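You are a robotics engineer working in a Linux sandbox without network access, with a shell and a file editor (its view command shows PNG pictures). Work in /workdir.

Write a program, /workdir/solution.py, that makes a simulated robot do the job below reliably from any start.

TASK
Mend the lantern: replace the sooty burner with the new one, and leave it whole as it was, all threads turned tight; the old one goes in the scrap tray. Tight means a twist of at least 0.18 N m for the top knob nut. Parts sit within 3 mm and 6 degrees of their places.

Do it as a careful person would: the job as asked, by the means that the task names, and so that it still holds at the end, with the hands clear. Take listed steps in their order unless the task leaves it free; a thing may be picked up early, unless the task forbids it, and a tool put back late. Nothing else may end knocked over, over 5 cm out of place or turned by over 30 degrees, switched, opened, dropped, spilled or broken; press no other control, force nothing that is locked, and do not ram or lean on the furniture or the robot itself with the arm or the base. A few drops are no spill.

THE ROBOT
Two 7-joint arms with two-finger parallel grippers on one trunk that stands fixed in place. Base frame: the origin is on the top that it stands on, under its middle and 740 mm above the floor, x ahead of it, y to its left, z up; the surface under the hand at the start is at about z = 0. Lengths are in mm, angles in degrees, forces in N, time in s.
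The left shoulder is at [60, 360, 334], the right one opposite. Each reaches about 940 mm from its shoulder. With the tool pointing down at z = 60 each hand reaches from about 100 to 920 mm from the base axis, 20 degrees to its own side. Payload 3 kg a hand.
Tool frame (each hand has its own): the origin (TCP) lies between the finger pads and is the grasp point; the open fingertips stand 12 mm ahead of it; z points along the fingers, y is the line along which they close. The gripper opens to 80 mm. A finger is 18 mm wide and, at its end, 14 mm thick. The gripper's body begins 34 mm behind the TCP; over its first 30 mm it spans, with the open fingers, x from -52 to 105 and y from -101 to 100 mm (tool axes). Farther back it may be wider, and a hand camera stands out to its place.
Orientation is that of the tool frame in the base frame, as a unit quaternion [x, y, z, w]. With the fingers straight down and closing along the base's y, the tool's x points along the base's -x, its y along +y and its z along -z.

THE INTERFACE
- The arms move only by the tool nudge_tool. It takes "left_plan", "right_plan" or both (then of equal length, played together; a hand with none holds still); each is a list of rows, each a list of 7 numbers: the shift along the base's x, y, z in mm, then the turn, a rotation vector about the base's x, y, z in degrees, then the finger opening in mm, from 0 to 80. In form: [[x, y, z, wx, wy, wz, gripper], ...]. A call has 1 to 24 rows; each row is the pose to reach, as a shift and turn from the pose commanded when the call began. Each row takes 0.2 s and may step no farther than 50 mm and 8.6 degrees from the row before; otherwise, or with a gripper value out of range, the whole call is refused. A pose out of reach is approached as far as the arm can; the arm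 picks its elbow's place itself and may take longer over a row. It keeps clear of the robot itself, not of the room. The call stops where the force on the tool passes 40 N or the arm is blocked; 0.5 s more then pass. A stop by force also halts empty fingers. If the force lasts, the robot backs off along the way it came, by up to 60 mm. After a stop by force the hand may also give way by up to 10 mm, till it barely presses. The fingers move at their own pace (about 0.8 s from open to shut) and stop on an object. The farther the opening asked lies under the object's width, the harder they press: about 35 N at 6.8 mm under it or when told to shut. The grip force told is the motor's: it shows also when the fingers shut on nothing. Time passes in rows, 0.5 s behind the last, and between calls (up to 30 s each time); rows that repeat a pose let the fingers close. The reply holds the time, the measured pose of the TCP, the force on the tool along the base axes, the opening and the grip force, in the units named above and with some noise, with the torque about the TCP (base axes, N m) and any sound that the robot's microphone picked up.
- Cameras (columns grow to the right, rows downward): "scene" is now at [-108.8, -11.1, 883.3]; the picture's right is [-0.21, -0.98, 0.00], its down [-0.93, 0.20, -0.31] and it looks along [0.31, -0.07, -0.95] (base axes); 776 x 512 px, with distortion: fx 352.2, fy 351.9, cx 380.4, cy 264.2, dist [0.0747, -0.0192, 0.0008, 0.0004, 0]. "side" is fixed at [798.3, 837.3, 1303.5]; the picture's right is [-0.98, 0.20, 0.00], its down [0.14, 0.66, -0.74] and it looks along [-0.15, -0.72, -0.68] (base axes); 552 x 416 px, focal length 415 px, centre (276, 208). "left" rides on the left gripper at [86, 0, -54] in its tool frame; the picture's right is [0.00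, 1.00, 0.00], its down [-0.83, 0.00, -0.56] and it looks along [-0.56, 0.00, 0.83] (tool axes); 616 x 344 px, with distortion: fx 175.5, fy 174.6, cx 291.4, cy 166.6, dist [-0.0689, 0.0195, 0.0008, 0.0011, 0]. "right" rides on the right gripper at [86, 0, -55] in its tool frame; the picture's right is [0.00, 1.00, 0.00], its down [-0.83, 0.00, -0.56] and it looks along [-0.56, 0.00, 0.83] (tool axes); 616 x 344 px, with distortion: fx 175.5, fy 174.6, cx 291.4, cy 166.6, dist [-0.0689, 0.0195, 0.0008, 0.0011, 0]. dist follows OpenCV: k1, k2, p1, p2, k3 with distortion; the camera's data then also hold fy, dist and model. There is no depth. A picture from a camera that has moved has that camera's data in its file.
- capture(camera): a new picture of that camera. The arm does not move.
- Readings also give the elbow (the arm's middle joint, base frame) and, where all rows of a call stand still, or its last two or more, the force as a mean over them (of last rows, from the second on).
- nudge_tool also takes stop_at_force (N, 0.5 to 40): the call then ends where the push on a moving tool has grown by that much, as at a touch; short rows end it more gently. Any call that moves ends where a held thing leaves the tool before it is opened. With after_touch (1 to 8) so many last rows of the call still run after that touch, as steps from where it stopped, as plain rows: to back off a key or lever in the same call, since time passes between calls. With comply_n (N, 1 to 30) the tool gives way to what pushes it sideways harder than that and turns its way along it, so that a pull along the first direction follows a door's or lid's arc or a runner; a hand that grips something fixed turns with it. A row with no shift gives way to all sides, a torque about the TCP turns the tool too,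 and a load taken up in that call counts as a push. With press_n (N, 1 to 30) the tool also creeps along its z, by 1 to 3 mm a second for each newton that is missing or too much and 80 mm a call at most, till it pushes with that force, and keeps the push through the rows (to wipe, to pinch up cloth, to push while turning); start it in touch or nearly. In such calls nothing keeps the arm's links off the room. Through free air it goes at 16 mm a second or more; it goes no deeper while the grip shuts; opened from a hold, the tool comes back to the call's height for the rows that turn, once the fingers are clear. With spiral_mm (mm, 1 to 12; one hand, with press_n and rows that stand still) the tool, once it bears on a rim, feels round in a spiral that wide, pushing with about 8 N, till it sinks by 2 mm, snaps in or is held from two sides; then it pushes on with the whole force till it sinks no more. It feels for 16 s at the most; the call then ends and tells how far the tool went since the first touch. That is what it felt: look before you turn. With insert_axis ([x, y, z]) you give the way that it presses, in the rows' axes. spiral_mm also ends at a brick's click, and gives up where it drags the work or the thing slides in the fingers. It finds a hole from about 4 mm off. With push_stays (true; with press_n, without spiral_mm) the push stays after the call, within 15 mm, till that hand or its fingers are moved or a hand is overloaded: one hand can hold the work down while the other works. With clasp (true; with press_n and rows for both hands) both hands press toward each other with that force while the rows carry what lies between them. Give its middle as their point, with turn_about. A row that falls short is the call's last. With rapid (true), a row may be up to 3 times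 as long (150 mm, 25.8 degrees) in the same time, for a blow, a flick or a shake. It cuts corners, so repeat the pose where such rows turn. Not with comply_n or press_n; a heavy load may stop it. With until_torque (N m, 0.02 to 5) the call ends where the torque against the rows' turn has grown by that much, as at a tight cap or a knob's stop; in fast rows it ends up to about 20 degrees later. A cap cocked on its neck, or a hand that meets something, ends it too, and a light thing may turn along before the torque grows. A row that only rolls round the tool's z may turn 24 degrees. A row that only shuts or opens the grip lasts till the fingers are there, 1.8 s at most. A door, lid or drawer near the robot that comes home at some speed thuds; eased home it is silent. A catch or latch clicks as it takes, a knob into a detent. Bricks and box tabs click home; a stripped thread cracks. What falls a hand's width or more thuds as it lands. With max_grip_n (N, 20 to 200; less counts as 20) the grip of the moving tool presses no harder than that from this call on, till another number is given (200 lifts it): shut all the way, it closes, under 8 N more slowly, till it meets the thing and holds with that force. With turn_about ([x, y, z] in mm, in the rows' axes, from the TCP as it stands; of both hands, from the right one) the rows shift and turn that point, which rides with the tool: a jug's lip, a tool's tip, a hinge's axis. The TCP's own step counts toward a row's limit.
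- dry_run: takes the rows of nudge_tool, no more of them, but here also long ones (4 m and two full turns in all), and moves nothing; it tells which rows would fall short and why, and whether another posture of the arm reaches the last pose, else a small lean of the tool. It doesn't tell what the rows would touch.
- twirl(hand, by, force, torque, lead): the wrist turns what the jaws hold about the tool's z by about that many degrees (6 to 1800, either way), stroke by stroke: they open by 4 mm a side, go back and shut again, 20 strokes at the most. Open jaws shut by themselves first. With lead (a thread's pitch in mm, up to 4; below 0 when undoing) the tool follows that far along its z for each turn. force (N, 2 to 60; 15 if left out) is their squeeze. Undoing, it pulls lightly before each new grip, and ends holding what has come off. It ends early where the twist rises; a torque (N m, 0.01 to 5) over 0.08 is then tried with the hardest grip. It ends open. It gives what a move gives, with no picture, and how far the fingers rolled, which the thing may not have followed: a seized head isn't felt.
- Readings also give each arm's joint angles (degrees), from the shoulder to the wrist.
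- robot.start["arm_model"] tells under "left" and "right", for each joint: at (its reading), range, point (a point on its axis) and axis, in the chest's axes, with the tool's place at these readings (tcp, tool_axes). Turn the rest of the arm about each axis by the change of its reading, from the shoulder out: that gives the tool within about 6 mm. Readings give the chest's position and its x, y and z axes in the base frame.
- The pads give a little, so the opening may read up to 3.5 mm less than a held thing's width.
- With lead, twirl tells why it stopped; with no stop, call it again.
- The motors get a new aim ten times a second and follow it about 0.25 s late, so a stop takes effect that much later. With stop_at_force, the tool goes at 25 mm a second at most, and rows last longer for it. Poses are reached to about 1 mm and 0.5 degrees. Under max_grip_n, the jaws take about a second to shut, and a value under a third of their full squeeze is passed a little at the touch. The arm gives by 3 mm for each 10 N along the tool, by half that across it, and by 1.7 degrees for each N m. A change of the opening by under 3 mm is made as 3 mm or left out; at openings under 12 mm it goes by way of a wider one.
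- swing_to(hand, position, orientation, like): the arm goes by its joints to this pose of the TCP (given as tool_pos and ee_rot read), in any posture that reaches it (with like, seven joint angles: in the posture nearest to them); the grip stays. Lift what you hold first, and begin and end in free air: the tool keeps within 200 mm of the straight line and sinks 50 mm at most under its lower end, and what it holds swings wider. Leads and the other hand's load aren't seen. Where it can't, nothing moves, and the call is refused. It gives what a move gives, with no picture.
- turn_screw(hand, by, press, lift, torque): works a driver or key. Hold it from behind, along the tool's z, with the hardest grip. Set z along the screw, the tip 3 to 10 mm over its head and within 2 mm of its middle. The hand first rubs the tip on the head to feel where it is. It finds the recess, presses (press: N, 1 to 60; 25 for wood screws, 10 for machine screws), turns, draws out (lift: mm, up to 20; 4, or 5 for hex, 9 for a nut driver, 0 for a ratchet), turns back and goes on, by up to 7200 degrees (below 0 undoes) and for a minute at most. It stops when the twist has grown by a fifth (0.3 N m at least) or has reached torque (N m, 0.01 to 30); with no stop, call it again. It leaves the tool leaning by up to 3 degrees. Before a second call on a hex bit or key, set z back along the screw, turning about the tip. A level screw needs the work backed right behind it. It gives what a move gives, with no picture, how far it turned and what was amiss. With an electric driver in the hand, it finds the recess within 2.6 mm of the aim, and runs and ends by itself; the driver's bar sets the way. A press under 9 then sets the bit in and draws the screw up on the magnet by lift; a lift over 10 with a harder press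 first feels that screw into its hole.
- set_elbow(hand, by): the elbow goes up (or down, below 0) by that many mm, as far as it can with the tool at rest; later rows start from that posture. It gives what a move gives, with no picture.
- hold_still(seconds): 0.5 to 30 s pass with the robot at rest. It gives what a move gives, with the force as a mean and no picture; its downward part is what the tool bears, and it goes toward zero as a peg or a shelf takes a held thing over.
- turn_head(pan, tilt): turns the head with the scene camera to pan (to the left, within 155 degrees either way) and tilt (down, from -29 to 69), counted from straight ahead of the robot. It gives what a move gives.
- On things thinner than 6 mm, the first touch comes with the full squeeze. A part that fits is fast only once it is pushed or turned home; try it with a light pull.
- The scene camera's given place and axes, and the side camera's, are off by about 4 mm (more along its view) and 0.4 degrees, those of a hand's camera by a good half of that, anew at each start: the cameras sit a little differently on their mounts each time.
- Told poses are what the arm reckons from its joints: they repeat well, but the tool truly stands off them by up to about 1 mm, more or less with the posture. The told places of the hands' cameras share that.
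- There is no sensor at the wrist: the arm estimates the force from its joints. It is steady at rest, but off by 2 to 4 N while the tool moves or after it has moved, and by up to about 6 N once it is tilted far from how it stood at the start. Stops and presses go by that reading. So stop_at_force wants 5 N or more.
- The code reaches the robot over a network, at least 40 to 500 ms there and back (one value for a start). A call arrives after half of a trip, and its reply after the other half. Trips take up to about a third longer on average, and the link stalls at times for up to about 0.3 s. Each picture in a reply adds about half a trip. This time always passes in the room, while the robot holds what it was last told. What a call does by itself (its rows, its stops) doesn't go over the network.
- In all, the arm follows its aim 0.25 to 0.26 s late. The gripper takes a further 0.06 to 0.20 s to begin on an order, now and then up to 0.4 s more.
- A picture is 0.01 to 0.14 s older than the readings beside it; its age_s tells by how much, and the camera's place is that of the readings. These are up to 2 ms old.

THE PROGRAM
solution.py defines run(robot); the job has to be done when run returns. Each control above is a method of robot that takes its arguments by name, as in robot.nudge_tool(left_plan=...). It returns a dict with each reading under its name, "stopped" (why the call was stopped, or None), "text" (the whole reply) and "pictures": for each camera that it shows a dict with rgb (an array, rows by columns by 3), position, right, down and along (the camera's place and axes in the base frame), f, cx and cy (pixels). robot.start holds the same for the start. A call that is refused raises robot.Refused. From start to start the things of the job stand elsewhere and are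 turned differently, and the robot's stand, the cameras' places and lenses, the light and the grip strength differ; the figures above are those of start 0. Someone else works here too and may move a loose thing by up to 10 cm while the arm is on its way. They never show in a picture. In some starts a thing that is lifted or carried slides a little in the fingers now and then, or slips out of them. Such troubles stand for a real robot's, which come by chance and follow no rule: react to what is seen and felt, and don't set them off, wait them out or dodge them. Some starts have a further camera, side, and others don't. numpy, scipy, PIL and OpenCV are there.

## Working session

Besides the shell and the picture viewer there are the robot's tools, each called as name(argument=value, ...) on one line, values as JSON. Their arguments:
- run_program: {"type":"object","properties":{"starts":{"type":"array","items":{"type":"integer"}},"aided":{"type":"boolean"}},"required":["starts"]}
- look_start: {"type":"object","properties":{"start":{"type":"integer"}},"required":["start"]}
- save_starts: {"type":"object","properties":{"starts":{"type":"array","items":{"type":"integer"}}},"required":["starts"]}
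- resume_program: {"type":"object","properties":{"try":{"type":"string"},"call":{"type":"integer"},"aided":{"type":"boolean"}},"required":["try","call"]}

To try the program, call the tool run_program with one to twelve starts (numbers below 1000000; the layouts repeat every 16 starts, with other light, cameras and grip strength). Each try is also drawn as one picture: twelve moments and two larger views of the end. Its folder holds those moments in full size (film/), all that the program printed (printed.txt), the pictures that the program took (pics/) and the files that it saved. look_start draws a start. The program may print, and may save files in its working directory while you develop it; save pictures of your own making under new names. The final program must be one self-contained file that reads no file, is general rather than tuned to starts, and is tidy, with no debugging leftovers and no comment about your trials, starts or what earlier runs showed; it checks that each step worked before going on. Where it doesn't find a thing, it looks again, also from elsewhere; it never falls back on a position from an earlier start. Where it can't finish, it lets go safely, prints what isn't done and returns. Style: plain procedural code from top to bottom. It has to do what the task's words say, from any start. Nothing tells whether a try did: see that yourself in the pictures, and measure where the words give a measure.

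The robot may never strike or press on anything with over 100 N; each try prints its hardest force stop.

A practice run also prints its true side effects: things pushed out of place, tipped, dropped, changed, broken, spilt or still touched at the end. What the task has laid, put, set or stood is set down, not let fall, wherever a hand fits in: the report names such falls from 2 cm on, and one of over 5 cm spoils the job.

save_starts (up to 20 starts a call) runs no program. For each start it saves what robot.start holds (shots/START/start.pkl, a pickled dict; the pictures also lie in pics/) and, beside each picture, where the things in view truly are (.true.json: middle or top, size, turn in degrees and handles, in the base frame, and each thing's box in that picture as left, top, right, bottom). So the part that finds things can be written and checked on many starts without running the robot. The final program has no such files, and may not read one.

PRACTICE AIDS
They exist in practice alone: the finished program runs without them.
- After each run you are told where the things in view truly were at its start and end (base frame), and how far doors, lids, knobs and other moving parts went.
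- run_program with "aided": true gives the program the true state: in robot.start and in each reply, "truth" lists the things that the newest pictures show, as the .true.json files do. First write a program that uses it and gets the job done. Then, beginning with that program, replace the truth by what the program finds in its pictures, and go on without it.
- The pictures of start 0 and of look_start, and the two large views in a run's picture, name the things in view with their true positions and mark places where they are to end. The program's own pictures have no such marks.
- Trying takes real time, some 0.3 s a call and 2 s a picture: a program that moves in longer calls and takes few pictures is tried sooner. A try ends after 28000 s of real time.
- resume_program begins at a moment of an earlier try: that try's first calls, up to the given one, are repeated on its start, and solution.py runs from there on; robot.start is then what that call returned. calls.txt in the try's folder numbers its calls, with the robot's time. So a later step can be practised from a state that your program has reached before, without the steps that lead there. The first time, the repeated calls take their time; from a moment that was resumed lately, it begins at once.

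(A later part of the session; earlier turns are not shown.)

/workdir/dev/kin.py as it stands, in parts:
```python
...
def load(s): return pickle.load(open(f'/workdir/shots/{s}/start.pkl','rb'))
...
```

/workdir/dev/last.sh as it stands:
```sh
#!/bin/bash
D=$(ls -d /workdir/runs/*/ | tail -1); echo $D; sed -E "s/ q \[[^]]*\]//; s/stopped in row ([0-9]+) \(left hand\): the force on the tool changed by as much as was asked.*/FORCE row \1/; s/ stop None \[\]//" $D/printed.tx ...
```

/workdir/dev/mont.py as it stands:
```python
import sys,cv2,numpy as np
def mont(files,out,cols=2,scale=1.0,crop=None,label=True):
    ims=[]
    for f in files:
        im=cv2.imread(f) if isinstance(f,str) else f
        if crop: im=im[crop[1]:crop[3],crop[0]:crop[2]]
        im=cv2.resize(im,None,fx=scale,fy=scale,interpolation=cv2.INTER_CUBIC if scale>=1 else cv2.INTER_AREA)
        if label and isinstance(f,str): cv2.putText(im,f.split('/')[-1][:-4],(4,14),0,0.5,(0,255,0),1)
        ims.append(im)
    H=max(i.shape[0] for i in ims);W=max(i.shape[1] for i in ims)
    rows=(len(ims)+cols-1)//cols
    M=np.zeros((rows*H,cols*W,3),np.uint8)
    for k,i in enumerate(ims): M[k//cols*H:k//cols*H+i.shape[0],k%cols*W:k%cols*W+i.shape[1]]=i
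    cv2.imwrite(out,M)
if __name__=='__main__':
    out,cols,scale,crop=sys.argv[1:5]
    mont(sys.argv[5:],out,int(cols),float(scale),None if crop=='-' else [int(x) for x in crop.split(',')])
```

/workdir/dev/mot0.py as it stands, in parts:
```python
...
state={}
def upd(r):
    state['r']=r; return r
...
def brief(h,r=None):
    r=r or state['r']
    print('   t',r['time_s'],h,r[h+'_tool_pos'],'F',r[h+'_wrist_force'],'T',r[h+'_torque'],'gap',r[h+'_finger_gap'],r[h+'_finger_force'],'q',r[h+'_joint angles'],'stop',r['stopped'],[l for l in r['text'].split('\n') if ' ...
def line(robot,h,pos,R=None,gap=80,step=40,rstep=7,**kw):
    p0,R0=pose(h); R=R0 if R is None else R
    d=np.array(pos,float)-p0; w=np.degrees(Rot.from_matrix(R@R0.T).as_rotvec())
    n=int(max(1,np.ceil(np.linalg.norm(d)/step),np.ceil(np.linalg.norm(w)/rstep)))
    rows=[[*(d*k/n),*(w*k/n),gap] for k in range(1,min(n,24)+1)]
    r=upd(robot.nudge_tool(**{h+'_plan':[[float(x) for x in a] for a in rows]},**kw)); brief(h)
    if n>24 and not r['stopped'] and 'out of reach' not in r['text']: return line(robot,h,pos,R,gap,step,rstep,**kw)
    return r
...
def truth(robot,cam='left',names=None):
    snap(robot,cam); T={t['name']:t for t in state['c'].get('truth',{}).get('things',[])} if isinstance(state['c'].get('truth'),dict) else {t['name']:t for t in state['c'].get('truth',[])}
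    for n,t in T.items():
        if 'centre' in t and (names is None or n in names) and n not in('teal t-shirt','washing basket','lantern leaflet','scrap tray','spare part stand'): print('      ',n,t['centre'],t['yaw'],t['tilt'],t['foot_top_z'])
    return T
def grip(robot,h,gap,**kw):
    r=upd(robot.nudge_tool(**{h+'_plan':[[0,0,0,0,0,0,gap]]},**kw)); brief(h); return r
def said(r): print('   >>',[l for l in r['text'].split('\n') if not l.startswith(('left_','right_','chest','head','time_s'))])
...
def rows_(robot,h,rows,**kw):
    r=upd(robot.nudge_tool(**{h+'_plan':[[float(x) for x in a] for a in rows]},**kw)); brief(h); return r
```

```bash
cd /workdir; tail -1 runs/016_start1/calls.txt; cat > dev/e3.py <<'E'
def run(robot):
    upd(robot.hold_still(seconds=0.5)); brief('left'); said(state['r'])
    L=np.array([157.,-160.3,0]); up=lambda z:np.array([0,0,z]); N=['hire lantern tank','top knob nut']
    rows_(robot,'left',[[0,0,0,0,0,24*k,40] for k in range(1,9)]); said(state['r'])
    line(robot,'left',L+up(208),gap=36); truth(robot,names=N)
    for s in range(4):
        rows_(robot,'left',[[0,0,0,0,0,0,24]],max_grip_n=25)
        rows=[[0,0,-k*24/360,0,0,-24*k,24] for k in range(1,8)]
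        r=rows_(robot,'left',rows,until_torque=[0.15,0.2,0.25,0.2][s])
        truth(robot,names=N)
        rows_(robot,'left',[[0,0,0,0,0,0,35]]+[[0,0,0,0,0,24*k,35] for k in range(1,8 if not r['stopped'] else 2)])
    r=upd(robot.twirl(hand='left',by=900,force=25,lead=1,torque=0.3)); brief('left'); said(r); T=truth(robot,names=N)
    rows_(robot,'left',[[0,0,0,0,0,0,24]],max_grip_n=60)
    upd(robot.hold_still(seconds=0.5)); brief('left')
    for k in range(6):
        rows_(robot,'left',[[0,0,0,0,0,-1,24],[0,0,0,0,0,-2,24]]);truth(robot,names=N)
    grip(robot,'left',40)
E
cat dev/lib0.py dev/mot0.py dev/e3.py > solution.py
```

```text
47 396.1 s capture
```

resume_program(try="016_start1", call=47, aided=true)

```text
start 1: the program ran to its end; ended at 501 s after 37 calls; force stops 0; side effects: none; picture: runs/017_start1/film.png
truly, at the start (base frame, mm): hire lantern tank middle [164.0, -171.0, 99.0], turned -125.0 degrees; burner middle [195.0, -345.0, 21.0], turned -171.0 degrees; lantern shade middle [165.0, -170.0, 175.0], turned -125.0 degrees; top knob nut middle [165.0, -170.0, 200.0], turned -125.0 degrees; sooty burner middle [165.0, -170.0, 87.0], turned -125.0 degrees; scrap tray top [229.0, 334.0, 4.0], turned -98.0 degrees; lantern leaflet middle [440.0, 58.0, 133.0], turned -82.0 degrees; teal t-shirt middle [621.0, -416.0, 37.0], its own corners (two of the hem, then the upper outer ends) [[542.0, -420.0, 6.0], [614.0, -412.0, 6.0], [670.0, -514.0, 6.0], [566.0, -339.0, 6.0]], the middle of its top edge [705.0, -438.0, 10.0], 21% lying open; washing basket middle [618.0, -425.0, 40.0], turned -90.0 degrees; spare part stand middle [230.0, -383.0, 11.0], turned -115.0 degrees
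truly, at the end (base frame, mm): hire lantern tank middle [149.0, -144.0, 99.0], turned 4.0 degrees; burner middle [195.0, -345.0, 21.0], turned -171.0 degrees; lantern shade middle [148.0, -144.0, 175.0], turned 6.0 degrees; top knob nut middle [148.0, -144.0, 200.0], turned 4.0 degrees; sooty burner middle [148.0, -144.0, 87.0], turned 5.0 degrees; scrap tray top [229.0, 334.0, 4.0], turned -98.0 degrees; spare part stand middle [230.0, -383.0, 11.0], turned -115.0 degrees; lantern leaflet middle [440.0, 58.0, 133.0], turned -82.0 degrees
 left [153.5, -151.6, 206.0] F [0.0, -0.1, 1.2] T [-0.02, 0.0, -0.05] gap 43.4 0.0 q [22.7, 9.1, 56.8, 133.0, -10.7, 41.2, -135.7] stop None []
   >> ['fingers rolled: 900.0', 'strokes: 8']
       hire lantern tank [151.0, -145.0, 99.0] 16.0 0 [0.0, 198.0]
       top knob nut [151.0, -145.0, 200.0] 15.0 0 [190.0, 211.0]
   t 491.8 left [154.1, -151.0, 205.9] F [3.6, 1.6, 2.4] T [-0.12, 0.24, 0.0] gap 28.2 20.2 q [22.6, 8.9, 56.8, 133.1, -10.5, 41.0, -135.8] stop None []
   t 492.9 left [154.0, -151.0, 205.9] F [3.6, 2.1, 3.0] T [-0.03, 0.28, -0.04] gap 28.2 19.8 q [22.6, 9.0, 56.8, 133.1, -10.5, 41.1, -135.8] stop None []
   t 494.0 left [153.9, -151.5, 205.9] F [3.2, -0.4, 1.9] T [-0.26, 0.12, 0.11] gap 28.2 20.2 q [22.4, 9.2, 57.0, 133.0, -10.6, 41.2, -137.4] stop None []
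       hire lantern tank [151.0, -147.0, 99.0] 14.0 0 [0.0, 199.0]
       top knob nut [149.0, -147.0, 201.0] 14.0 0 [190.0, 211.0]
   t 495.2 left [153.4, -151.9, 206.0] F [3.5, -2.3, 2.3] T [0.01, 0.32, 0.06] gap 28.2 20.2 q [22.0, 9.3, 57.4, 133.0, -10.4, 41.0, -139.6] stop None []
       hire lantern tank [150.0, -148.0, 99.0] 12.0 0 [0.0, 199.0]
       top knob nut [149.0, -147.0, 201.0] 12.0 0 [190.0, 211.0]
   t 496.4 left [152.1, -152.7, 205.7] F [-0.3, -2.5, 1.1] T [-0.02, 0.27, 0.14] gap 28.2 20.7 q [22.1, 9.8, 57.6, 132.6, -10.9, 41.6, -141.2] stop None []
       hire lantern tank [149.0, -148.0, 99.0] 10.0 0 [0.0, 199.0]
       top knob nut [148.0, -148.0, 201.0] 10.0 0 [190.0, 211.0]
   t 497.6 left [152.0, -152.0, 205.9] F [-2.5, -0.9, 0.5] T [-0.05, 0.37, 0.06] gap 28.2 20.2 q [21.6, 9.7, 58.0, 132.7, -10.6, 41.6, -143.5] stop None []
       hire lantern tank [148.0, -147.0, 99.0] 8.0 0 [0.0, 199.0]
       top knob nut [148.0, -147.0, 201.0] 8.0 0 [190.0, 211.0]
   t 498.8 left [151.7, -151.2, 205.7] F [-1.7, 2.0, 1.1] T [-0.12, 0.14, 0.1] gap 28.2 20.6 q [21.4, 9.6, 58.3, 132.8, -10.9, 41.7, -145.1] stop None []
       hire lantern tank [148.0, -146.0, 99.0] 6.0 0 [0.0, 199.0]
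       top knob nut [148.0, -146.0, 201.0] 6.0 0 [190.0, 211.0]
   t 500.1 left [152.8, -150.9, 205.8] F [-0.7, 2.5, 4.0] T [0.06, -0.05, -0.01] gap 28.2 20.0 q [21.0, 9.9, 58.5, 132.5, -11.1, 42.2, -147.1] stop None []
       hire lantern tank [149.0, -145.0, 99.0] 4.0 0 [0.0, 199.0]
       top knob nut [149.0, -146.0, 201.0] 4.0 0 [190.0, 212.0]
   t 501.3 left [154.0, -151.8, 205.8] F [2.0, 1.0, 1.8] T [-0.11, 0.1, -0.03] gap 40.0 0.0 q [20.9, 9.8, 58.5, 132.7, -11.1, 41.5, -147.3] stop None []
```

```bash
cd /workdir; dev/last.sh 190 | head -38; sed -n 47,72p runs/017_start1/calls.txt | tr '\n' ';'
```

```text
/workdir/runs/017_start1/
   t 397.3 left [156.4, -159.9, 207.4] F [1.0, 0.6, 2.7] T [-0.07, -0.02, 0.07] gap 43.7 0.1
   >> []
   t 399.6 left [157.3, -159.4, 207.1] F [1.3, -1.5, 2.0] T [0.07, 0.1, 0.02] gap 39.7 0.1
   >> ["left joints allow a turn about the tool's z of: [310.0, -50.0]"]
   t 401.0 left [156.5, -160.3, 208.3] F [2.6, -1.1, 2.6] T [0.06, 0.3, 0.0] gap 35.6 0.0
       hire lantern tank [156.0, -161.0, 99.0] -136.0 0 [0.0, 198.0]
       top knob nut [157.0, -160.0, 203.0] 45.0 0 [192.0, 213.0]
   t 402.4 left [156.6, -160.1, 208.2] F [2.8, 0.4, 2.7] T [-0.05, 0.28, 0.0] gap 28.2 19.6
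   t 404.4 left [156.6, -160.1, 207.6] F [1.7, 0.4, 2.9] T [-0.1, 0.05, -0.03] gap 28.2 19.1
       hire lantern tank [156.0, -161.0, 99.0] -136.0 0 [0.0, 198.0]
       top knob nut [157.0, -160.0, 202.0] -123.0 0 [192.0, 213.0]
   t 407.1 left [156.7, -160.8, 207.8] F [1.2, 0.1, 1.5] T [-0.1, 0.1, -0.07] gap 35.3 0.0
   t 408.1 left [156.7, -160.1, 207.7] F [2.5, -0.2, 0.7] T [0.03, 0.16, -0.09] gap 27.9 20.6
   t 409.4 left [156.7, -160.2, 207.5] F [2.0, 0.7, 0.7] T [0.02, 0.26, 0.21] gap 27.9 20.4 stop stopped in row 3 (left hand): the torque grew by the amount asked; the commanded pose is now 
       hire lantern tank [156.0, -161.0, 99.0] -136.0 0 [0.0, 198.0]
       top knob nut [157.0, -160.0, 202.0] -170.0 0 [192.0, 213.0]
   t 411.3 left [156.7, -160.2, 207.4] F [3.3, -1.0, 0.4] T [-0.02, 0.35, 0.12] gap 35.0 0.0
   t 412.5 left [156.8, -160.1, 207.4] F [3.5, -0.7, 0.5] T [-0.05, 0.36, 0.13] gap 28.2 20.0
   t 414.5 left [156.5, -160.1, 206.8] F [1.2, 1.2, 1.0] T [-0.11, 0.13, -0.03] gap 28.2 20.1
       hire lantern tank [156.0, -161.0, 99.0] -136.0 0 [0.0, 198.0]
       top knob nut [157.0, -160.0, 202.0] 23.0 0 [191.0, 212.0]
   t 417.6 left [156.7, -160.6, 207.2] F [2.3, 0.1, 1.3] T [-0.06, 0.18, -0.01] gap 35.3 0.0
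   t 418.6 left [156.5, -159.7, 207.0] F [1.4, 0.1, 1.2] T [-0.05, 0.07, -0.02] gap 28.2 19.6
   t 421.8 left [157.0, -160.2, 206.5] F [2.5, 2.0, 0.5] T [-0.12, 0.2, 0.0] gap 28.2 19.4
       hire lantern tank [156.0, -161.0, 99.0] -136.0 0 [0.0, 198.0]
       top knob nut [157.0, -160.0, 201.0] -145.0 0 [191.0, 212.0]
   t 424.4 left [156.8, -160.1, 206.8] F [1.2, -0.1, 3.3] T [0.04, 0.01, -0.16] gap 35.3 0.0
   t 490.4 left [153.5, -151.6, 206.0] F [0.0, -0.1, 1.2] T [-0.02, 0.0, -0.05] gap 43.4 0.0
   >> ['fingers rolled: 900.0', 'strokes: 8']
       hire lantern tank [151.0, -145.0, 99.0] 16.0 0 [0.0, 198.0]
       top knob nut [151.0, -145.0, 200.0] 15.0 0 [190.0, 211.0]
   t 491.8 left [154.1, -151.0, 205.9] F [3.6, 1.6, 2.4] T [-0.12, 0.24, 0.0] gap 28.2 20.2
   t 492.9 left [154.0, -151.0, 205.9] F [3.6, 2.1, 3.0] T [-0.03, 0.28, -0.04] gap 28.2 19.8
   t 494.0 left [153.9, -151.5, 205.9] F [3.2, -0.4, 1.9] T [-0.26, 0.12, 0.11] gap 28.2 20.2
       hire lantern tank [151.0, -147.0, 99.0] 14.0 0 [0.0, 199.0]
       top knob nut [149.0, -147.0, 201.0] 14.0 0 [190.0, 211.0]
   t 495.2 left [153.4, -151.9, 206.0] F [3.5, -2.3, 2.3] T [0.01, 0.32, 0.06] gap 28.2 20.2
47 396.1 s capture;48 397.3 s hold_still;49 399.6 s nudge_tool;50 401.0 s nudge_tool;51 401.1 s capture;52 402.4 s nudge_tool;53 404.4 s nudge_tool;54 404.5 s capture;55 407.1 s nudge_tool;56 408.1 s nudge_tool;57 409.4 s nudge_tool;58 409.5 s capture;59 411.3 s nudge_tool;60 412.5 s nudge_tool;61 414.5 s nudge_tool;62 414.7 s capture;63 417.6 s nudge_tool;64 418.6 s nudge_tool;65 421.8 s nudge_tool;66 421.9 s capture;67 424.4 s nudge_tool;68 490.4 s twirl;69 490.5 s capture;70 491.8 s nudge_tool;71 492.9 s hold_still;72 494.0 s nudge_tool;
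```

```bash
cd /workdir
cat > dev/e3.py <<'E'
def run(robot):
    upd(robot.hold_still(seconds=0.5)); brief('left'); said(state['r'])
    L=np.array([150.7,-145.3,0]); up=lambda z:np.array([0,0,z]); N=['hire lantern tank','top knob nut']
    rows_(robot,'left',[[0,0,0,0,0,24*k,50] for k in range(1,8)]); said(state['r'])
    line(robot,'left',L+up(206),gap=40); truth(robot,names=N)
    rows_(robot,'left',[[0,0,0,0,0,0,0]],max_grip_n=45)
    rows_(robot,'left',[[0,0,0,0,0,0,0]]*8,press_n=20); truth(robot,names=N)
    for k in range(10):
        r=rows_(robot,'left',[[0,0,0,0,0,-1,0],[0,0,0,0,0,-2,0],[0,0,0,0,0,-3,0],[0,0,0,0,0,-3,0],[0,0,0,0,0,-3,0]],press_n=20); truth(robot,names=N)
        if 'sound' in r['text'] or 'crack' in r['text']: said(r)
    grip(robot,'left',40); truth(robot,names=N)
E
cat dev/lib0.py dev/mot0.py dev/e3.py > solution.py
```

```text
(no output)
```

resume_program(try="017_start1", call=69, aided=true)

```text
start 1: the program ran to its end; ended at 519 s after 29 calls; force stops 0; side effects: none; picture: runs/018_start1/film.png
truly, at the start (base frame, mm): hire lantern tank middle [164.0, -171.0, 99.0], turned -125.0 degrees; burner middle [195.0, -345.0, 21.0], turned -171.0 degrees; lantern shade middle [165.0, -170.0, 175.0], turned -125.0 degrees; top knob nut middle [165.0, -170.0, 200.0], turned -125.0 degrees; sooty burner middle [165.0, -170.0, 87.0], turned -125.0 degrees; scrap tray top [229.0, 334.0, 4.0], turned -98.0 degrees; lantern leaflet middle [440.0, 58.0, 133.0], turned -82.0 degrees; teal t-shirt middle [621.0, -416.0, 37.0], its own corners (two of the hem, then the upper outer ends) [[542.0, -420.0, 6.0], [614.0, -412.0, 6.0], [670.0, -514.0, 6.0], [566.0, -339.0, 6.0]], the middle of its top edge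 [705.0, -438.0, 10.0], 21% lying open; washing basket middle [618.0, -425.0, 40.0], turned -90.0 degrees; spare part stand middle [230.0, -383.0, 11.0], turned -115.0 degrees
truly, at the end (base frame, mm): hire lantern tank middle [152.0, -146.0, 99.0], turned 15.0 degrees; burner middle [195.0, -345.0, 21.0], turned -171.0 degrees; lantern shade middle [151.0, -145.0, 175.0], turned 16.0 degrees; top knob nut middle [151.0, -146.0, 200.0], turned -4.0 degrees; sooty burner middle [152.0, -146.0, 87.0], turned 15.0 degrees; scrap tray top [229.0, 334.0, 4.0], turned -98.0 degrees; spare part stand middle [230.0, -383.0, 11.0], turned -115.0 degrees; lantern leaflet middle [440.0, 58.0, 133.0], turned -82.0 degrees
, 19.6] T [0.1, 0.24, 0.28] gap 27.9 41.3 q [40.3, 6.4, 39.8, 132.8, -7.8, 43.0, 22.5] stop None []
       hire lantern tank [152.0, -145.0, 99.0] 15.0 0 [0.0, 198.0]
       top knob nut [151.0, -146.0, 200.0] 14.0 0 [190.0, 211.0]
   t 506.0 left [151.4, -146.9, 205.2] F [-0.6, 2.3, 19.5] T [-0.03, -0.27, 0.42] gap 27.9 41.5 q [40.1, 6.5, 40.0, 132.7, -8.0, 43.1, 19.9] stop None []
       hire lantern tank [152.0, -146.0, 99.0] 15.0 0 [0.0, 198.0]
       top knob nut [151.0, -146.0, 200.0] 12.0 0 [190.0, 211.0]
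   t 507.8 left [151.3, -146.9, 205.2] F [1.4, 2.1, 18.4] T [-0.21, -0.11, 0.32] gap 27.9 41.0 q [39.9, 6.5, 40.3, 132.7, -8.2, 43.1, 17.0] stop None []
       hire lantern tank [152.0, -146.0, 99.0] 15.0 0 [0.0, 198.0]
       top knob nut [151.0, -146.0, 200.0] 9.0 0 [190.0, 211.0]
   t 509.6 left [151.3, -147.0, 205.2] F [1.8, 1.2, 19.0] T [-0.08, 0.04, 0.42] gap 27.9 41.2 q [39.6, 6.5, 40.5, 132.8, -8.3, 42.9, 14.4] stop None []
       hire lantern tank [152.0, -146.0, 99.0] 15.0 0 [0.0, 198.0]
       top knob nut [151.0, -146.0, 200.0] 7.0 0 [190.0, 211.0]
   t 511.4 left [151.2, -147.0, 205.2] F [1.2, 1.2, 20.5] T [-0.11, -0.06, 0.44] gap 27.9 40.9 q [39.4, 6.5, 40.8, 132.8, -8.4, 42.9, 11.4] stop None []
       hire lantern tank [152.0, -146.0, 99.0] 15.0 0 [0.0, 198.0]
       top knob nut [151.0, -146.0, 200.0] 4.0 0 [190.0, 211.0]
   t 513.2 left [151.2, -147.0, 205.1] F [0.2, 1.6, 20.4] T [-0.06, -0.11, 0.55] gap 27.9 41.0 q [39.1, 6.5, 41.0, 132.8, -8.5, 42.8, 8.5] stop None []
       hire lantern tank [152.0, -146.0, 99.0] 15.0 0 [0.0, 198.0]
       top knob nut [151.0, -146.0, 200.0] 1.0 0 [190.0, 211.0]
   t 515.0 left [151.1, -147.0, 205.1] F [1.4, 2.0, 19.5] T [-0.15, -0.13, 0.48] gap 27.9 41.2 q [38.9, 6.5, 41.3, 132.8, -8.7, 42.8, 5.7] stop None []
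       hire lantern tank [152.0, -146.0, 99.0] 15.0 0 [0.0, 198.0]
       top knob nut [151.0, -146.0, 200.0] -2.0 0 [190.0, 211.0]
   t 516.8 left [151.0, -147.0, 205.1] F [1.6, 0.7, 20.1] T [-0.03, -0.08, 0.64] gap 27.9 40.8 q [38.7, 6.5, 41.5, 133.0, -8.7, 42.6, 2.9] stop None []
       hire lantern tank [152.0, -146.0, 99.0] 15.0 0 [0.0, 198.0]
       top knob nut [151.0, -146.0, 200.0] -4.0 0 [190.0, 211.0]
   t 518.5 left [151.0, -146.9, 205.0] F [1.1, 0.0, 1.8] T [0.04, 0.09, 0.09] gap 40.0 0.0 q [38.6, 6.4, 41.6, 133.0, -8.8, 42.5, 2.8] stop None []
       hire lantern tank [152.0, -146.0, 99.0] 15.0 0 [0.0, 198.0]
       top knob nut [151.0, -146.0, 200.0] -4.0 0 [190.0, 211.0]
```

```bash
cd /workdir; dev/last.sh 150 | head -30
```

```text
/workdir/runs/018_start1/
   t 491.7 left [153.6, -151.7, 206.1] F [0.0, 0.0, 1.3] T [-0.04, 0.01, -0.05] gap 43.4 0.1
   >> []
   t 493.7 left [154.0, -151.6, 205.9] F [0.3, 0.5, 1.8] T [-0.04, -0.02, 0.04] gap 50.5 0.1
   >> ["left joints allow a turn about the tool's z of: [270.0, -90.0]"]
   t 495.1 left [150.5, -144.7, 206.0] F [1.4, 0.4, 0.4] T [0.02, -0.02, 0.13] gap 40.0 0.0
       hire lantern tank [151.0, -145.0, 99.0] 16.0 0 [0.0, 198.0]
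       top knob nut [151.0, -145.0, 200.0] 15.0 0 [190.0, 211.0]
   t 496.5 left [150.0, -145.0, 205.9] F [-0.7, -1.5, -0.1] T [0.08, -0.02, 0.17] gap 28.2 40.9
   t 498.7 left [149.9, -145.5, 205.6] F [-0.9, 8.5, 21.0] T [0.1, 0.04, 0.1] gap 28.2 41.0
       hire lantern tank [151.0, -145.0, 99.0] 16.0 0 [0.0, 198.0]
       top knob nut [151.0, -146.0, 200.0] 15.0 0 [190.0, 211.0]
   t 500.5 left [150.8, -145.6, 205.5] F [-0.8, 4.2, 18.6] T [0.15, 0.09, 0.19] gap 28.2 40.8
       hire lantern tank [152.0, -145.0, 99.0] 15.0 0 [0.0, 198.0]
       top knob nut [151.0, -146.0, 200.0] 15.0 0 [190.0, 211.0]
   t 502.3 left [151.2, -146.3, 205.4] F [2.4, 4.5, 19.9] T [-0.01, 0.18, 0.2] gap 28.2 41.3
       hire lantern tank [152.0, -145.0, 99.0] 15.0 0 [0.0, 198.0]
       top knob nut [151.0, -146.0, 200.0] 14.0 0 [190.0, 211.0]
   t 504.2 left [151.4, -146.7, 205.2] F [3.3, 0.6, 19.6] T [0.1, 0.24, 0.28] gap 27.9 41.3
       hire lantern tank [152.0, -145.0, 99.0] 15.0 0 [0.0, 198.0]
       top knob nut [151.0, -146.0, 200.0] 14.0 0 [190.0, 211.0]
   t 506.0 left [151.4, -146.9, 205.2] F [-0.6, 2.3, 19.5] T [-0.03, -0.27, 0.42] gap 27.9 41.5
       hire lantern tank [152.0, -146.0, 99.0] 15.0 0 [0.0, 198.0]
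       top knob nut [151.0, -146.0, 200.0] 12.0 0 [190.0, 211.0]
   t 507.8 left [151.3, -146.9, 205.2] F [1.4, 2.1, 18.4] T [-0.21, -0.11, 0.32] gap 27.9 41.0
       hire lantern tank [152.0, -146.0, 99.0] 15.0 0 [0.0, 198.0]
       top knob nut [151.0, -146.0, 200.0] 9.0 0 [190.0, 211.0]
   t 509.6 left [151.3, -147.0, 205.2] F [1.8, 1.2, 19.0] T [-0.08, 0.04, 0.42] gap 27.9 41.2
       hire lantern tank [152.0, -146.0, 99.0] 15.0 0 [0.0, 198.0]
       top knob nut [151.0, -146.0, 200.0] 7.0 0 [190.0, 211.0]
```

```bash
cd /workdir
tail -4 runs/018_start1/calls.txt; cat > dev/e3.py <<'E'
def run(robot):
    upd(robot.hold_still(seconds=0.5)); N=['hire lantern tank','top knob nut']
    for k in range(9):
        r=rows_(robot,'left',[[0,0,0,0,0,-3,0],[0,0,0,0,0,-6,0],[0,0,0,0,0,-6,0],[0,0,0,0,0,-6,0]],press_n=20 if k<4 else 30); truth(robot,names=N)
        said(r)
    grip(robot,'left',40); truth(robot,names=N)
E
cat dev/lib0.py dev/mot0.py dev/e3.py > solution.py
```

```text
95 516.8 s nudge_tool
96 517.0 s capture
97 518.5 s nudge_tool
98 518.6 s capture
```

resume_program(try="018_start1", call=96, aided=true)

```text
start 1: the program ran to its end; ended at 535 s after 21 calls; force stops 0; side effects: none; picture: runs/019_start1/film.png
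truly, at the start (base frame, mm): hire lantern tank middle [164.0, -171.0, 99.0], turned -125.0 degrees; burner middle [195.0, -345.0, 21.0], turned -171.0 degrees; lantern shade middle [165.0, -170.0, 175.0], turned -125.0 degrees; top knob nut middle [165.0, -170.0, 200.0], turned -125.0 degrees; sooty burner middle [165.0, -170.0, 87.0], turned -125.0 degrees; scrap tray top [229.0, 334.0, 4.0], turned -98.0 degrees; lantern leaflet middle [440.0, 58.0, 133.0], turned -82.0 degrees; teal t-shirt middle [621.0, -416.0, 37.0], its own corners (two of the hem, then the upper outer ends) [[542.0, -420.0, 6.0], [614.0, -412.0, 6.0], [670.0, -514.0, 6.0], [566.0, -339.0, 6.0]], the middle of its top edge [705.0, -438.0, 10.0], 21% lying open; washing basket middle [618.0, -425.0, 40.0], turned -90.0 degrees; spare part stand middle [230.0, -383.0, 11.0], turned -115.0 degrees
truly, at the end (base frame, mm): hire lantern tank middle [156.0, -147.0, 99.0], turned 7.0 degrees; burner middle [195.0, -345.0, 21.0], turned -171.0 degrees; lantern shade middle [155.0, -147.0, 175.0], turned 9.0 degrees; top knob nut middle [155.0, -147.0, 200.0], turned -29.0 degrees; sooty burner middle [156.0, -147.0, 87.0], turned 8.0 degrees; scrap tray top [229.0, 334.0, 4.0], turned -98.0 degrees; spare part stand middle [230.0, -383.0, 11.0], turned -115.0 degrees; lantern leaflet middle [440.0, 58.0, 133.0], turned -82.0 degrees
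low a turn about the tool's z of: [220.0, -130.0]"]
   t 524.4 left [151.0, -147.3, 205.2] F [-0.4, 1.1, 22.4] T [0.21, -0.19, 0.48] gap 28.2 41.4 q [36.6, 6.4, 43.6, 133.5, -9.4, 41.5, -20.6] stop None []
       hire lantern tank [153.0, -145.0, 99.0] 13.0 0 [0.0, 198.0]
       top knob nut [152.0, -145.0, 200.0] -19.0 0 [190.0, 211.0]
   >> ["left joints allow a turn about the tool's z of: [220.0, -140.0]"]
   t 526.1 left [150.9, -147.1, 205.1] F [0.0, 3.1, 29.9] T [-0.13, -0.14, 0.57] gap 28.2 40.9 q [36.0, 6.2, 44.2, 133.9, -9.7, 40.9, -26.2] stop None []
       hire lantern tank [153.0, -145.0, 99.0] 12.0 0 [0.0, 198.0]
       top knob nut [152.0, -145.0, 200.0] -19.0 0 [190.0, 211.0]
   >> ["left joints allow a turn about the tool's z of: [210.0, -150.0]"]
   t 527.7 left [150.9, -147.1, 205.1] F [-2.8, 4.6, 30.6] T [-0.36, -0.13, 0.47] gap 27.9 40.8 q [35.3, 6.2, 44.9, 134.0, -9.6, 40.6, -32.5] stop None []
       hire lantern tank [153.0, -145.0, 99.0] 12.0 0 [0.0, 198.0]
       top knob nut [153.0, -145.0, 200.0] -20.0 0 [190.0, 211.0]
   >> ["left joints allow a turn about the tool's z of: [210.0, -150.0]"]
   t 529.4 left [152.1, -147.2, 205.1] F [2.5, 2.4, 28.0] T [-0.21, -0.26, 0.55] gap 27.9 41.0 q [34.6, 6.2, 45.4, 134.2, -9.5, 40.2, -38.4] stop None []
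       hire lantern tank [154.0, -145.0, 99.0] 11.0 0 [0.0, 198.0]
       top knob nut [154.0, -146.0, 200.0] -22.0 0 [190.0, 211.0]
   >> ["left joints allow a turn about the tool's z of: [200.0, -160.0]"]
   t 531.0 left [152.1, -146.9, 205.0] F [0.6, 3.0, 28.4] T [-0.5, -0.24, 0.84] gap 27.9 41.7 q [33.9, 6.1, 46.1, 134.4, -9.4, 39.8, -44.1] stop None []
       hire lantern tank [154.0, -146.0, 99.0] 11.0 0 [0.0, 198.0]
       top knob nut [154.0, -146.0, 200.0] -25.0 0 [190.0, 211.0]
   >> ["left joints allow a turn about the tool's z of: [190.0, -160.0]"]
   t 532.7 left [153.5, -148.3, 204.9] F [6.3, 3.0, 30.0] T [-0.56, -0.01, 0.5] gap 28.2 41.7 q [33.1, 6.4, 46.7, 134.3, -9.6, 39.7, -50.5] stop None []
       hire lantern tank [156.0, -147.0, 99.0] 7.0 0 [0.0, 198.0]
       top knob nut [155.0, -147.0, 200.0] -29.0 0 [190.0, 211.0]
   >> ["left joints allow a turn about the tool's z of: [190.0, -170.0]"]
   t 534.4 left [153.6, -148.3, 204.9] F [2.0, 1.2, 2.3] T [-0.12, 0.19, -0.08] gap 40.0 0.0 q [33.0, 6.4, 46.7, 134.3, -9.6, 39.6, -50.6] stop None []
       hire lantern tank [156.0, -147.0, 99.0] 7.0 0 [0.0, 198.0]
       top knob nut [155.0, -147.0, 200.0] -29.0 0 [190.0, 211.0]
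```

```bash
cd /workdir; dev/last.sh 130 | head -22
```

```text
/workdir/runs/019_start1/
   t 519.6 left [151.0, -147.0, 205.3] F [-1.3, 1.7, 19.0] T [-0.12, -0.05, 0.57] gap 27.9 41.7
       hire lantern tank [152.0, -145.0, 99.0] 14.0 0 [0.0, 198.0]
       top knob nut [151.0, -146.0, 200.0] -10.0 0 [190.0, 211.0]
   >> ["left joints allow a turn about the tool's z of: [240.0, -120.0]"]
   t 521.2 left [151.6, -146.5, 205.1] F [0.4, 0.9, 19.3] T [-0.1, -0.14, 0.55] gap 27.9 41.1
       hire lantern tank [153.0, -145.0, 99.0] 13.0 0 [0.0, 198.0]
       top knob nut [152.0, -145.0, 200.0] -15.0 0 [190.0, 211.0]
   >> ["left joints allow a turn about the tool's z of: [230.0, -130.0]"]
   t 522.8 left [151.5, -146.4, 205.0] F [1.3, 2.2, 19.0] T [-0.18, -0.13, 0.72] gap 28.2 40.7
       hire lantern tank [153.0, -145.0, 99.0] 13.0 0 [0.0, 198.0]
       top knob nut [152.0, -145.0, 200.0] -18.0 0 [190.0, 211.0]
   >> ["left joints allow a turn about the tool's z of: [220.0, -130.0]"]
   t 524.4 left [151.0, -147.3, 205.2] F [-0.4, 1.1, 22.4] T [0.21, -0.19, 0.48] gap 28.2 41.4
       hire lantern tank [153.0, -145.0, 99.0] 13.0 0 [0.0, 198.0]
       top knob nut [152.0, -145.0, 200.0] -19.0 0 [190.0, 211.0]
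   >> ["left joints allow a turn about the tool's z of: [220.0, -140.0]"]
   t 526.1 left [150.9, -147.1, 205.1] F [0.0, 3.1, 29.9] T [-0.13, -0.14, 0.57] gap 28.2 40.9
       hire lantern tank [153.0, -145.0, 99.0] 12.0 0 [0.0, 198.0]
       top knob nut [152.0, -145.0, 200.0] -19.0 0 [190.0, 211.0]
   >> ["left joints allow a turn about the tool's z of: [210.0, -150.0]"]
   t 527.7 left [150.9, -147.1, 205.1] F [-2.8, 4.6, 30.6] T [-0.36, -0.13, 0.47] gap 27.9 40.8
```

```bash
cd /workdir
python3 dev/mont.py pics/m.png 4 0.66 80,0,776,512 $(for i in $(seq 0 15); do echo shots/$i/pics/000_scene.png; done); python3 - <<'E'
import pickle,json,numpy as np,glob
np.set_printoptions(precision=0,suppress=True,linewidth=200)
for i in range(16):
    s=pickle.load(open(f'/workdir/shots/{i}/start.pkl','rb'))
    T={}
    for f in glob.glob(f'/workdir/shots/{i}/pics/*.true.json'):
        j=json.load(open(f)); j=j['things'] if isinstance(j,dict) else j
        for t in j:
            if 'centre' in t: T[t['name']]=t
    g=lambda n:(tuple(int(x) for x in T[n]['centre'][:2]),int(T[n]['yaw'])) if n in T else None
    print(i,'L',g('hire lantern tank')[0],'B',g('burner') and g('burner')[0],'St',g('spare part stand'),'Tr',g('scrap tray'),'Lf',g('lantern leaflet'),'Bk',g('washing basket'),np.array(s['left_tool_pos']),np.array(s['right_tool_pos']),np.array(s['left_elbow']),np.array(s['right_elbow']),list(s['pictures'])[3:], set(T)-{'hire lantern tank','burner','spare part stand','scrap tray','lantern leaflet','washing basket','teal t-shirt','lantern shade','top knob nut','sooty burner','lantern globe','heat shield','slotted chimney','gauze mantle'})
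E
```

```text
0 L (92, -191) B (127, -545) St ((171, -493), -103) Tr None Lf ((328, -175), -98) Bk ((568, -575), -90) [476. -92. 442.] [ 432. -523.  335.] [154. 265. 632.] [   7. -336.  655.] ['side'] set()
1 L (164, -171) B (195, -345) St ((230, -383), -115) Tr None Lf ((440, 58), -82) Bk ((618, -425), -90) [481. -63. 376.] [ 440. -524.  356.] [149. 279. 638.] [  10. -337.  656.] ['side'] set()
2 L (127, -193) B (193, -412) St None Tr None Lf ((425, -141), -87) Bk None [482. -59. 383.] [ 331. -506.  443.] [144. 278. 639.] [-103. -305.  611.] ['side'] set()
3 L (105, -157) B (219, -375) St ((212, -427), -73) Tr None Lf ((459, -136), -86) Bk ((618, -525), -90) [549.  -9. 432.] [ 433. -487.  359.] [169. 287. 633.] [ -13. -335.  651.] ['side'] set()
4 L (83, -134) B (247, -391) St None Tr None Lf ((345, -25), -86) Bk ((618, -425), -90) [483. -38. 380.] [ 694. -360.  380.] [139. 291. 643.] [ 215. -361.  621.] ['side'] set()
5 L (81, -149) B (245, -383) St None Tr None Lf ((370, -116), -77) Bk None [573. -27. 407.] [ 438. -542.  444.] [192. 267. 618.] [   2. -339.  655.] ['side'] set()
6 L (82, -199) B (248, -355) St None Tr None Lf ((409, -74), -99) Bk ((618, -475), -90) [555. -72. 353.] [ 694. -360.  352.] [198. 246. 607.] [ 218. -359.  620.] ['side'] set()
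7 L (204, 44) B (175, -282) St None Tr ((240, 319), -90) Lf ((454, 15), -79) Bk None [418. 392. 355.] [571. -47. 339.] [-54. 352. 640.] [ 171. -296.  634.] ['side'] set()
8 L (21, -146) B (238, -306) St ((241, -347), -99) Tr None Lf ((424, -21), -97) Bk None [483. -41. 394.] [ 304. -416.  387.] [138. 290. 643.] [-167. -324.  566.] ['side'] set()
9 L (159, -174) B (260, -442) St None Tr None Lf ((454, -37), -80) Bk ((618, -525), -90) [480. -73. 410.] [ 442. -482.  411.] [150. 277. 637.] [ -17. -341.  651.] ['side'] set()
10 L (87, -199) B (195, -335) St ((231, -336), -102) Tr None Lf ((376, 14), -91) Bk None [485. -27. 410.] [ 291. -453.  340.] [130. 297. 647.] [-188. -418.  539.] ['side'] set()
11 L (137, -22) B (176, -417) St None Tr None Lf ((457, -44), -101) Bk None [565. 280. 335.] [ 553. -196.  349.] [107. 350. 657.] [ 109. -341.  656.] ['side'] set()
12 L (139, -105) B (261, -476) St None Tr None Lf ((418, -105), -97) Bk ((618, -575), -90) [485. -25. 383.] [ 509. -453.  415.] [133. 296. 646.] [  39. -359.  660.] ['side'] set()
13 L (129, 128) B (164, -265) St None Tr ((263, 412), -72) Lf ((444, 84), -81) Bk None [362. 389. 438.] [554.  80. 337.] [-116.  363.  609.] [ 203. -242.  603.] ['side'] set()
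14 L (108, -140) B (229, -538) St ((189, -435), -89) Tr None Lf ((390, -90), -99) Bk ((568, -575), -90) [519.  -9. 352.] [ 402. -415.  390.] [155. 291. 639.] [ -72. -349.  632.] ['side'] set()
15 L (27, -142) B (146, -481) St ((192, -521), -111) Tr None Lf ((372, -171), -80) Bk ((568, -575), -90) [592. -74. 341.] [ 405. -493.  360.] [223. 232. 586.] [ -38. -327.  644.] ['side'] set()
```

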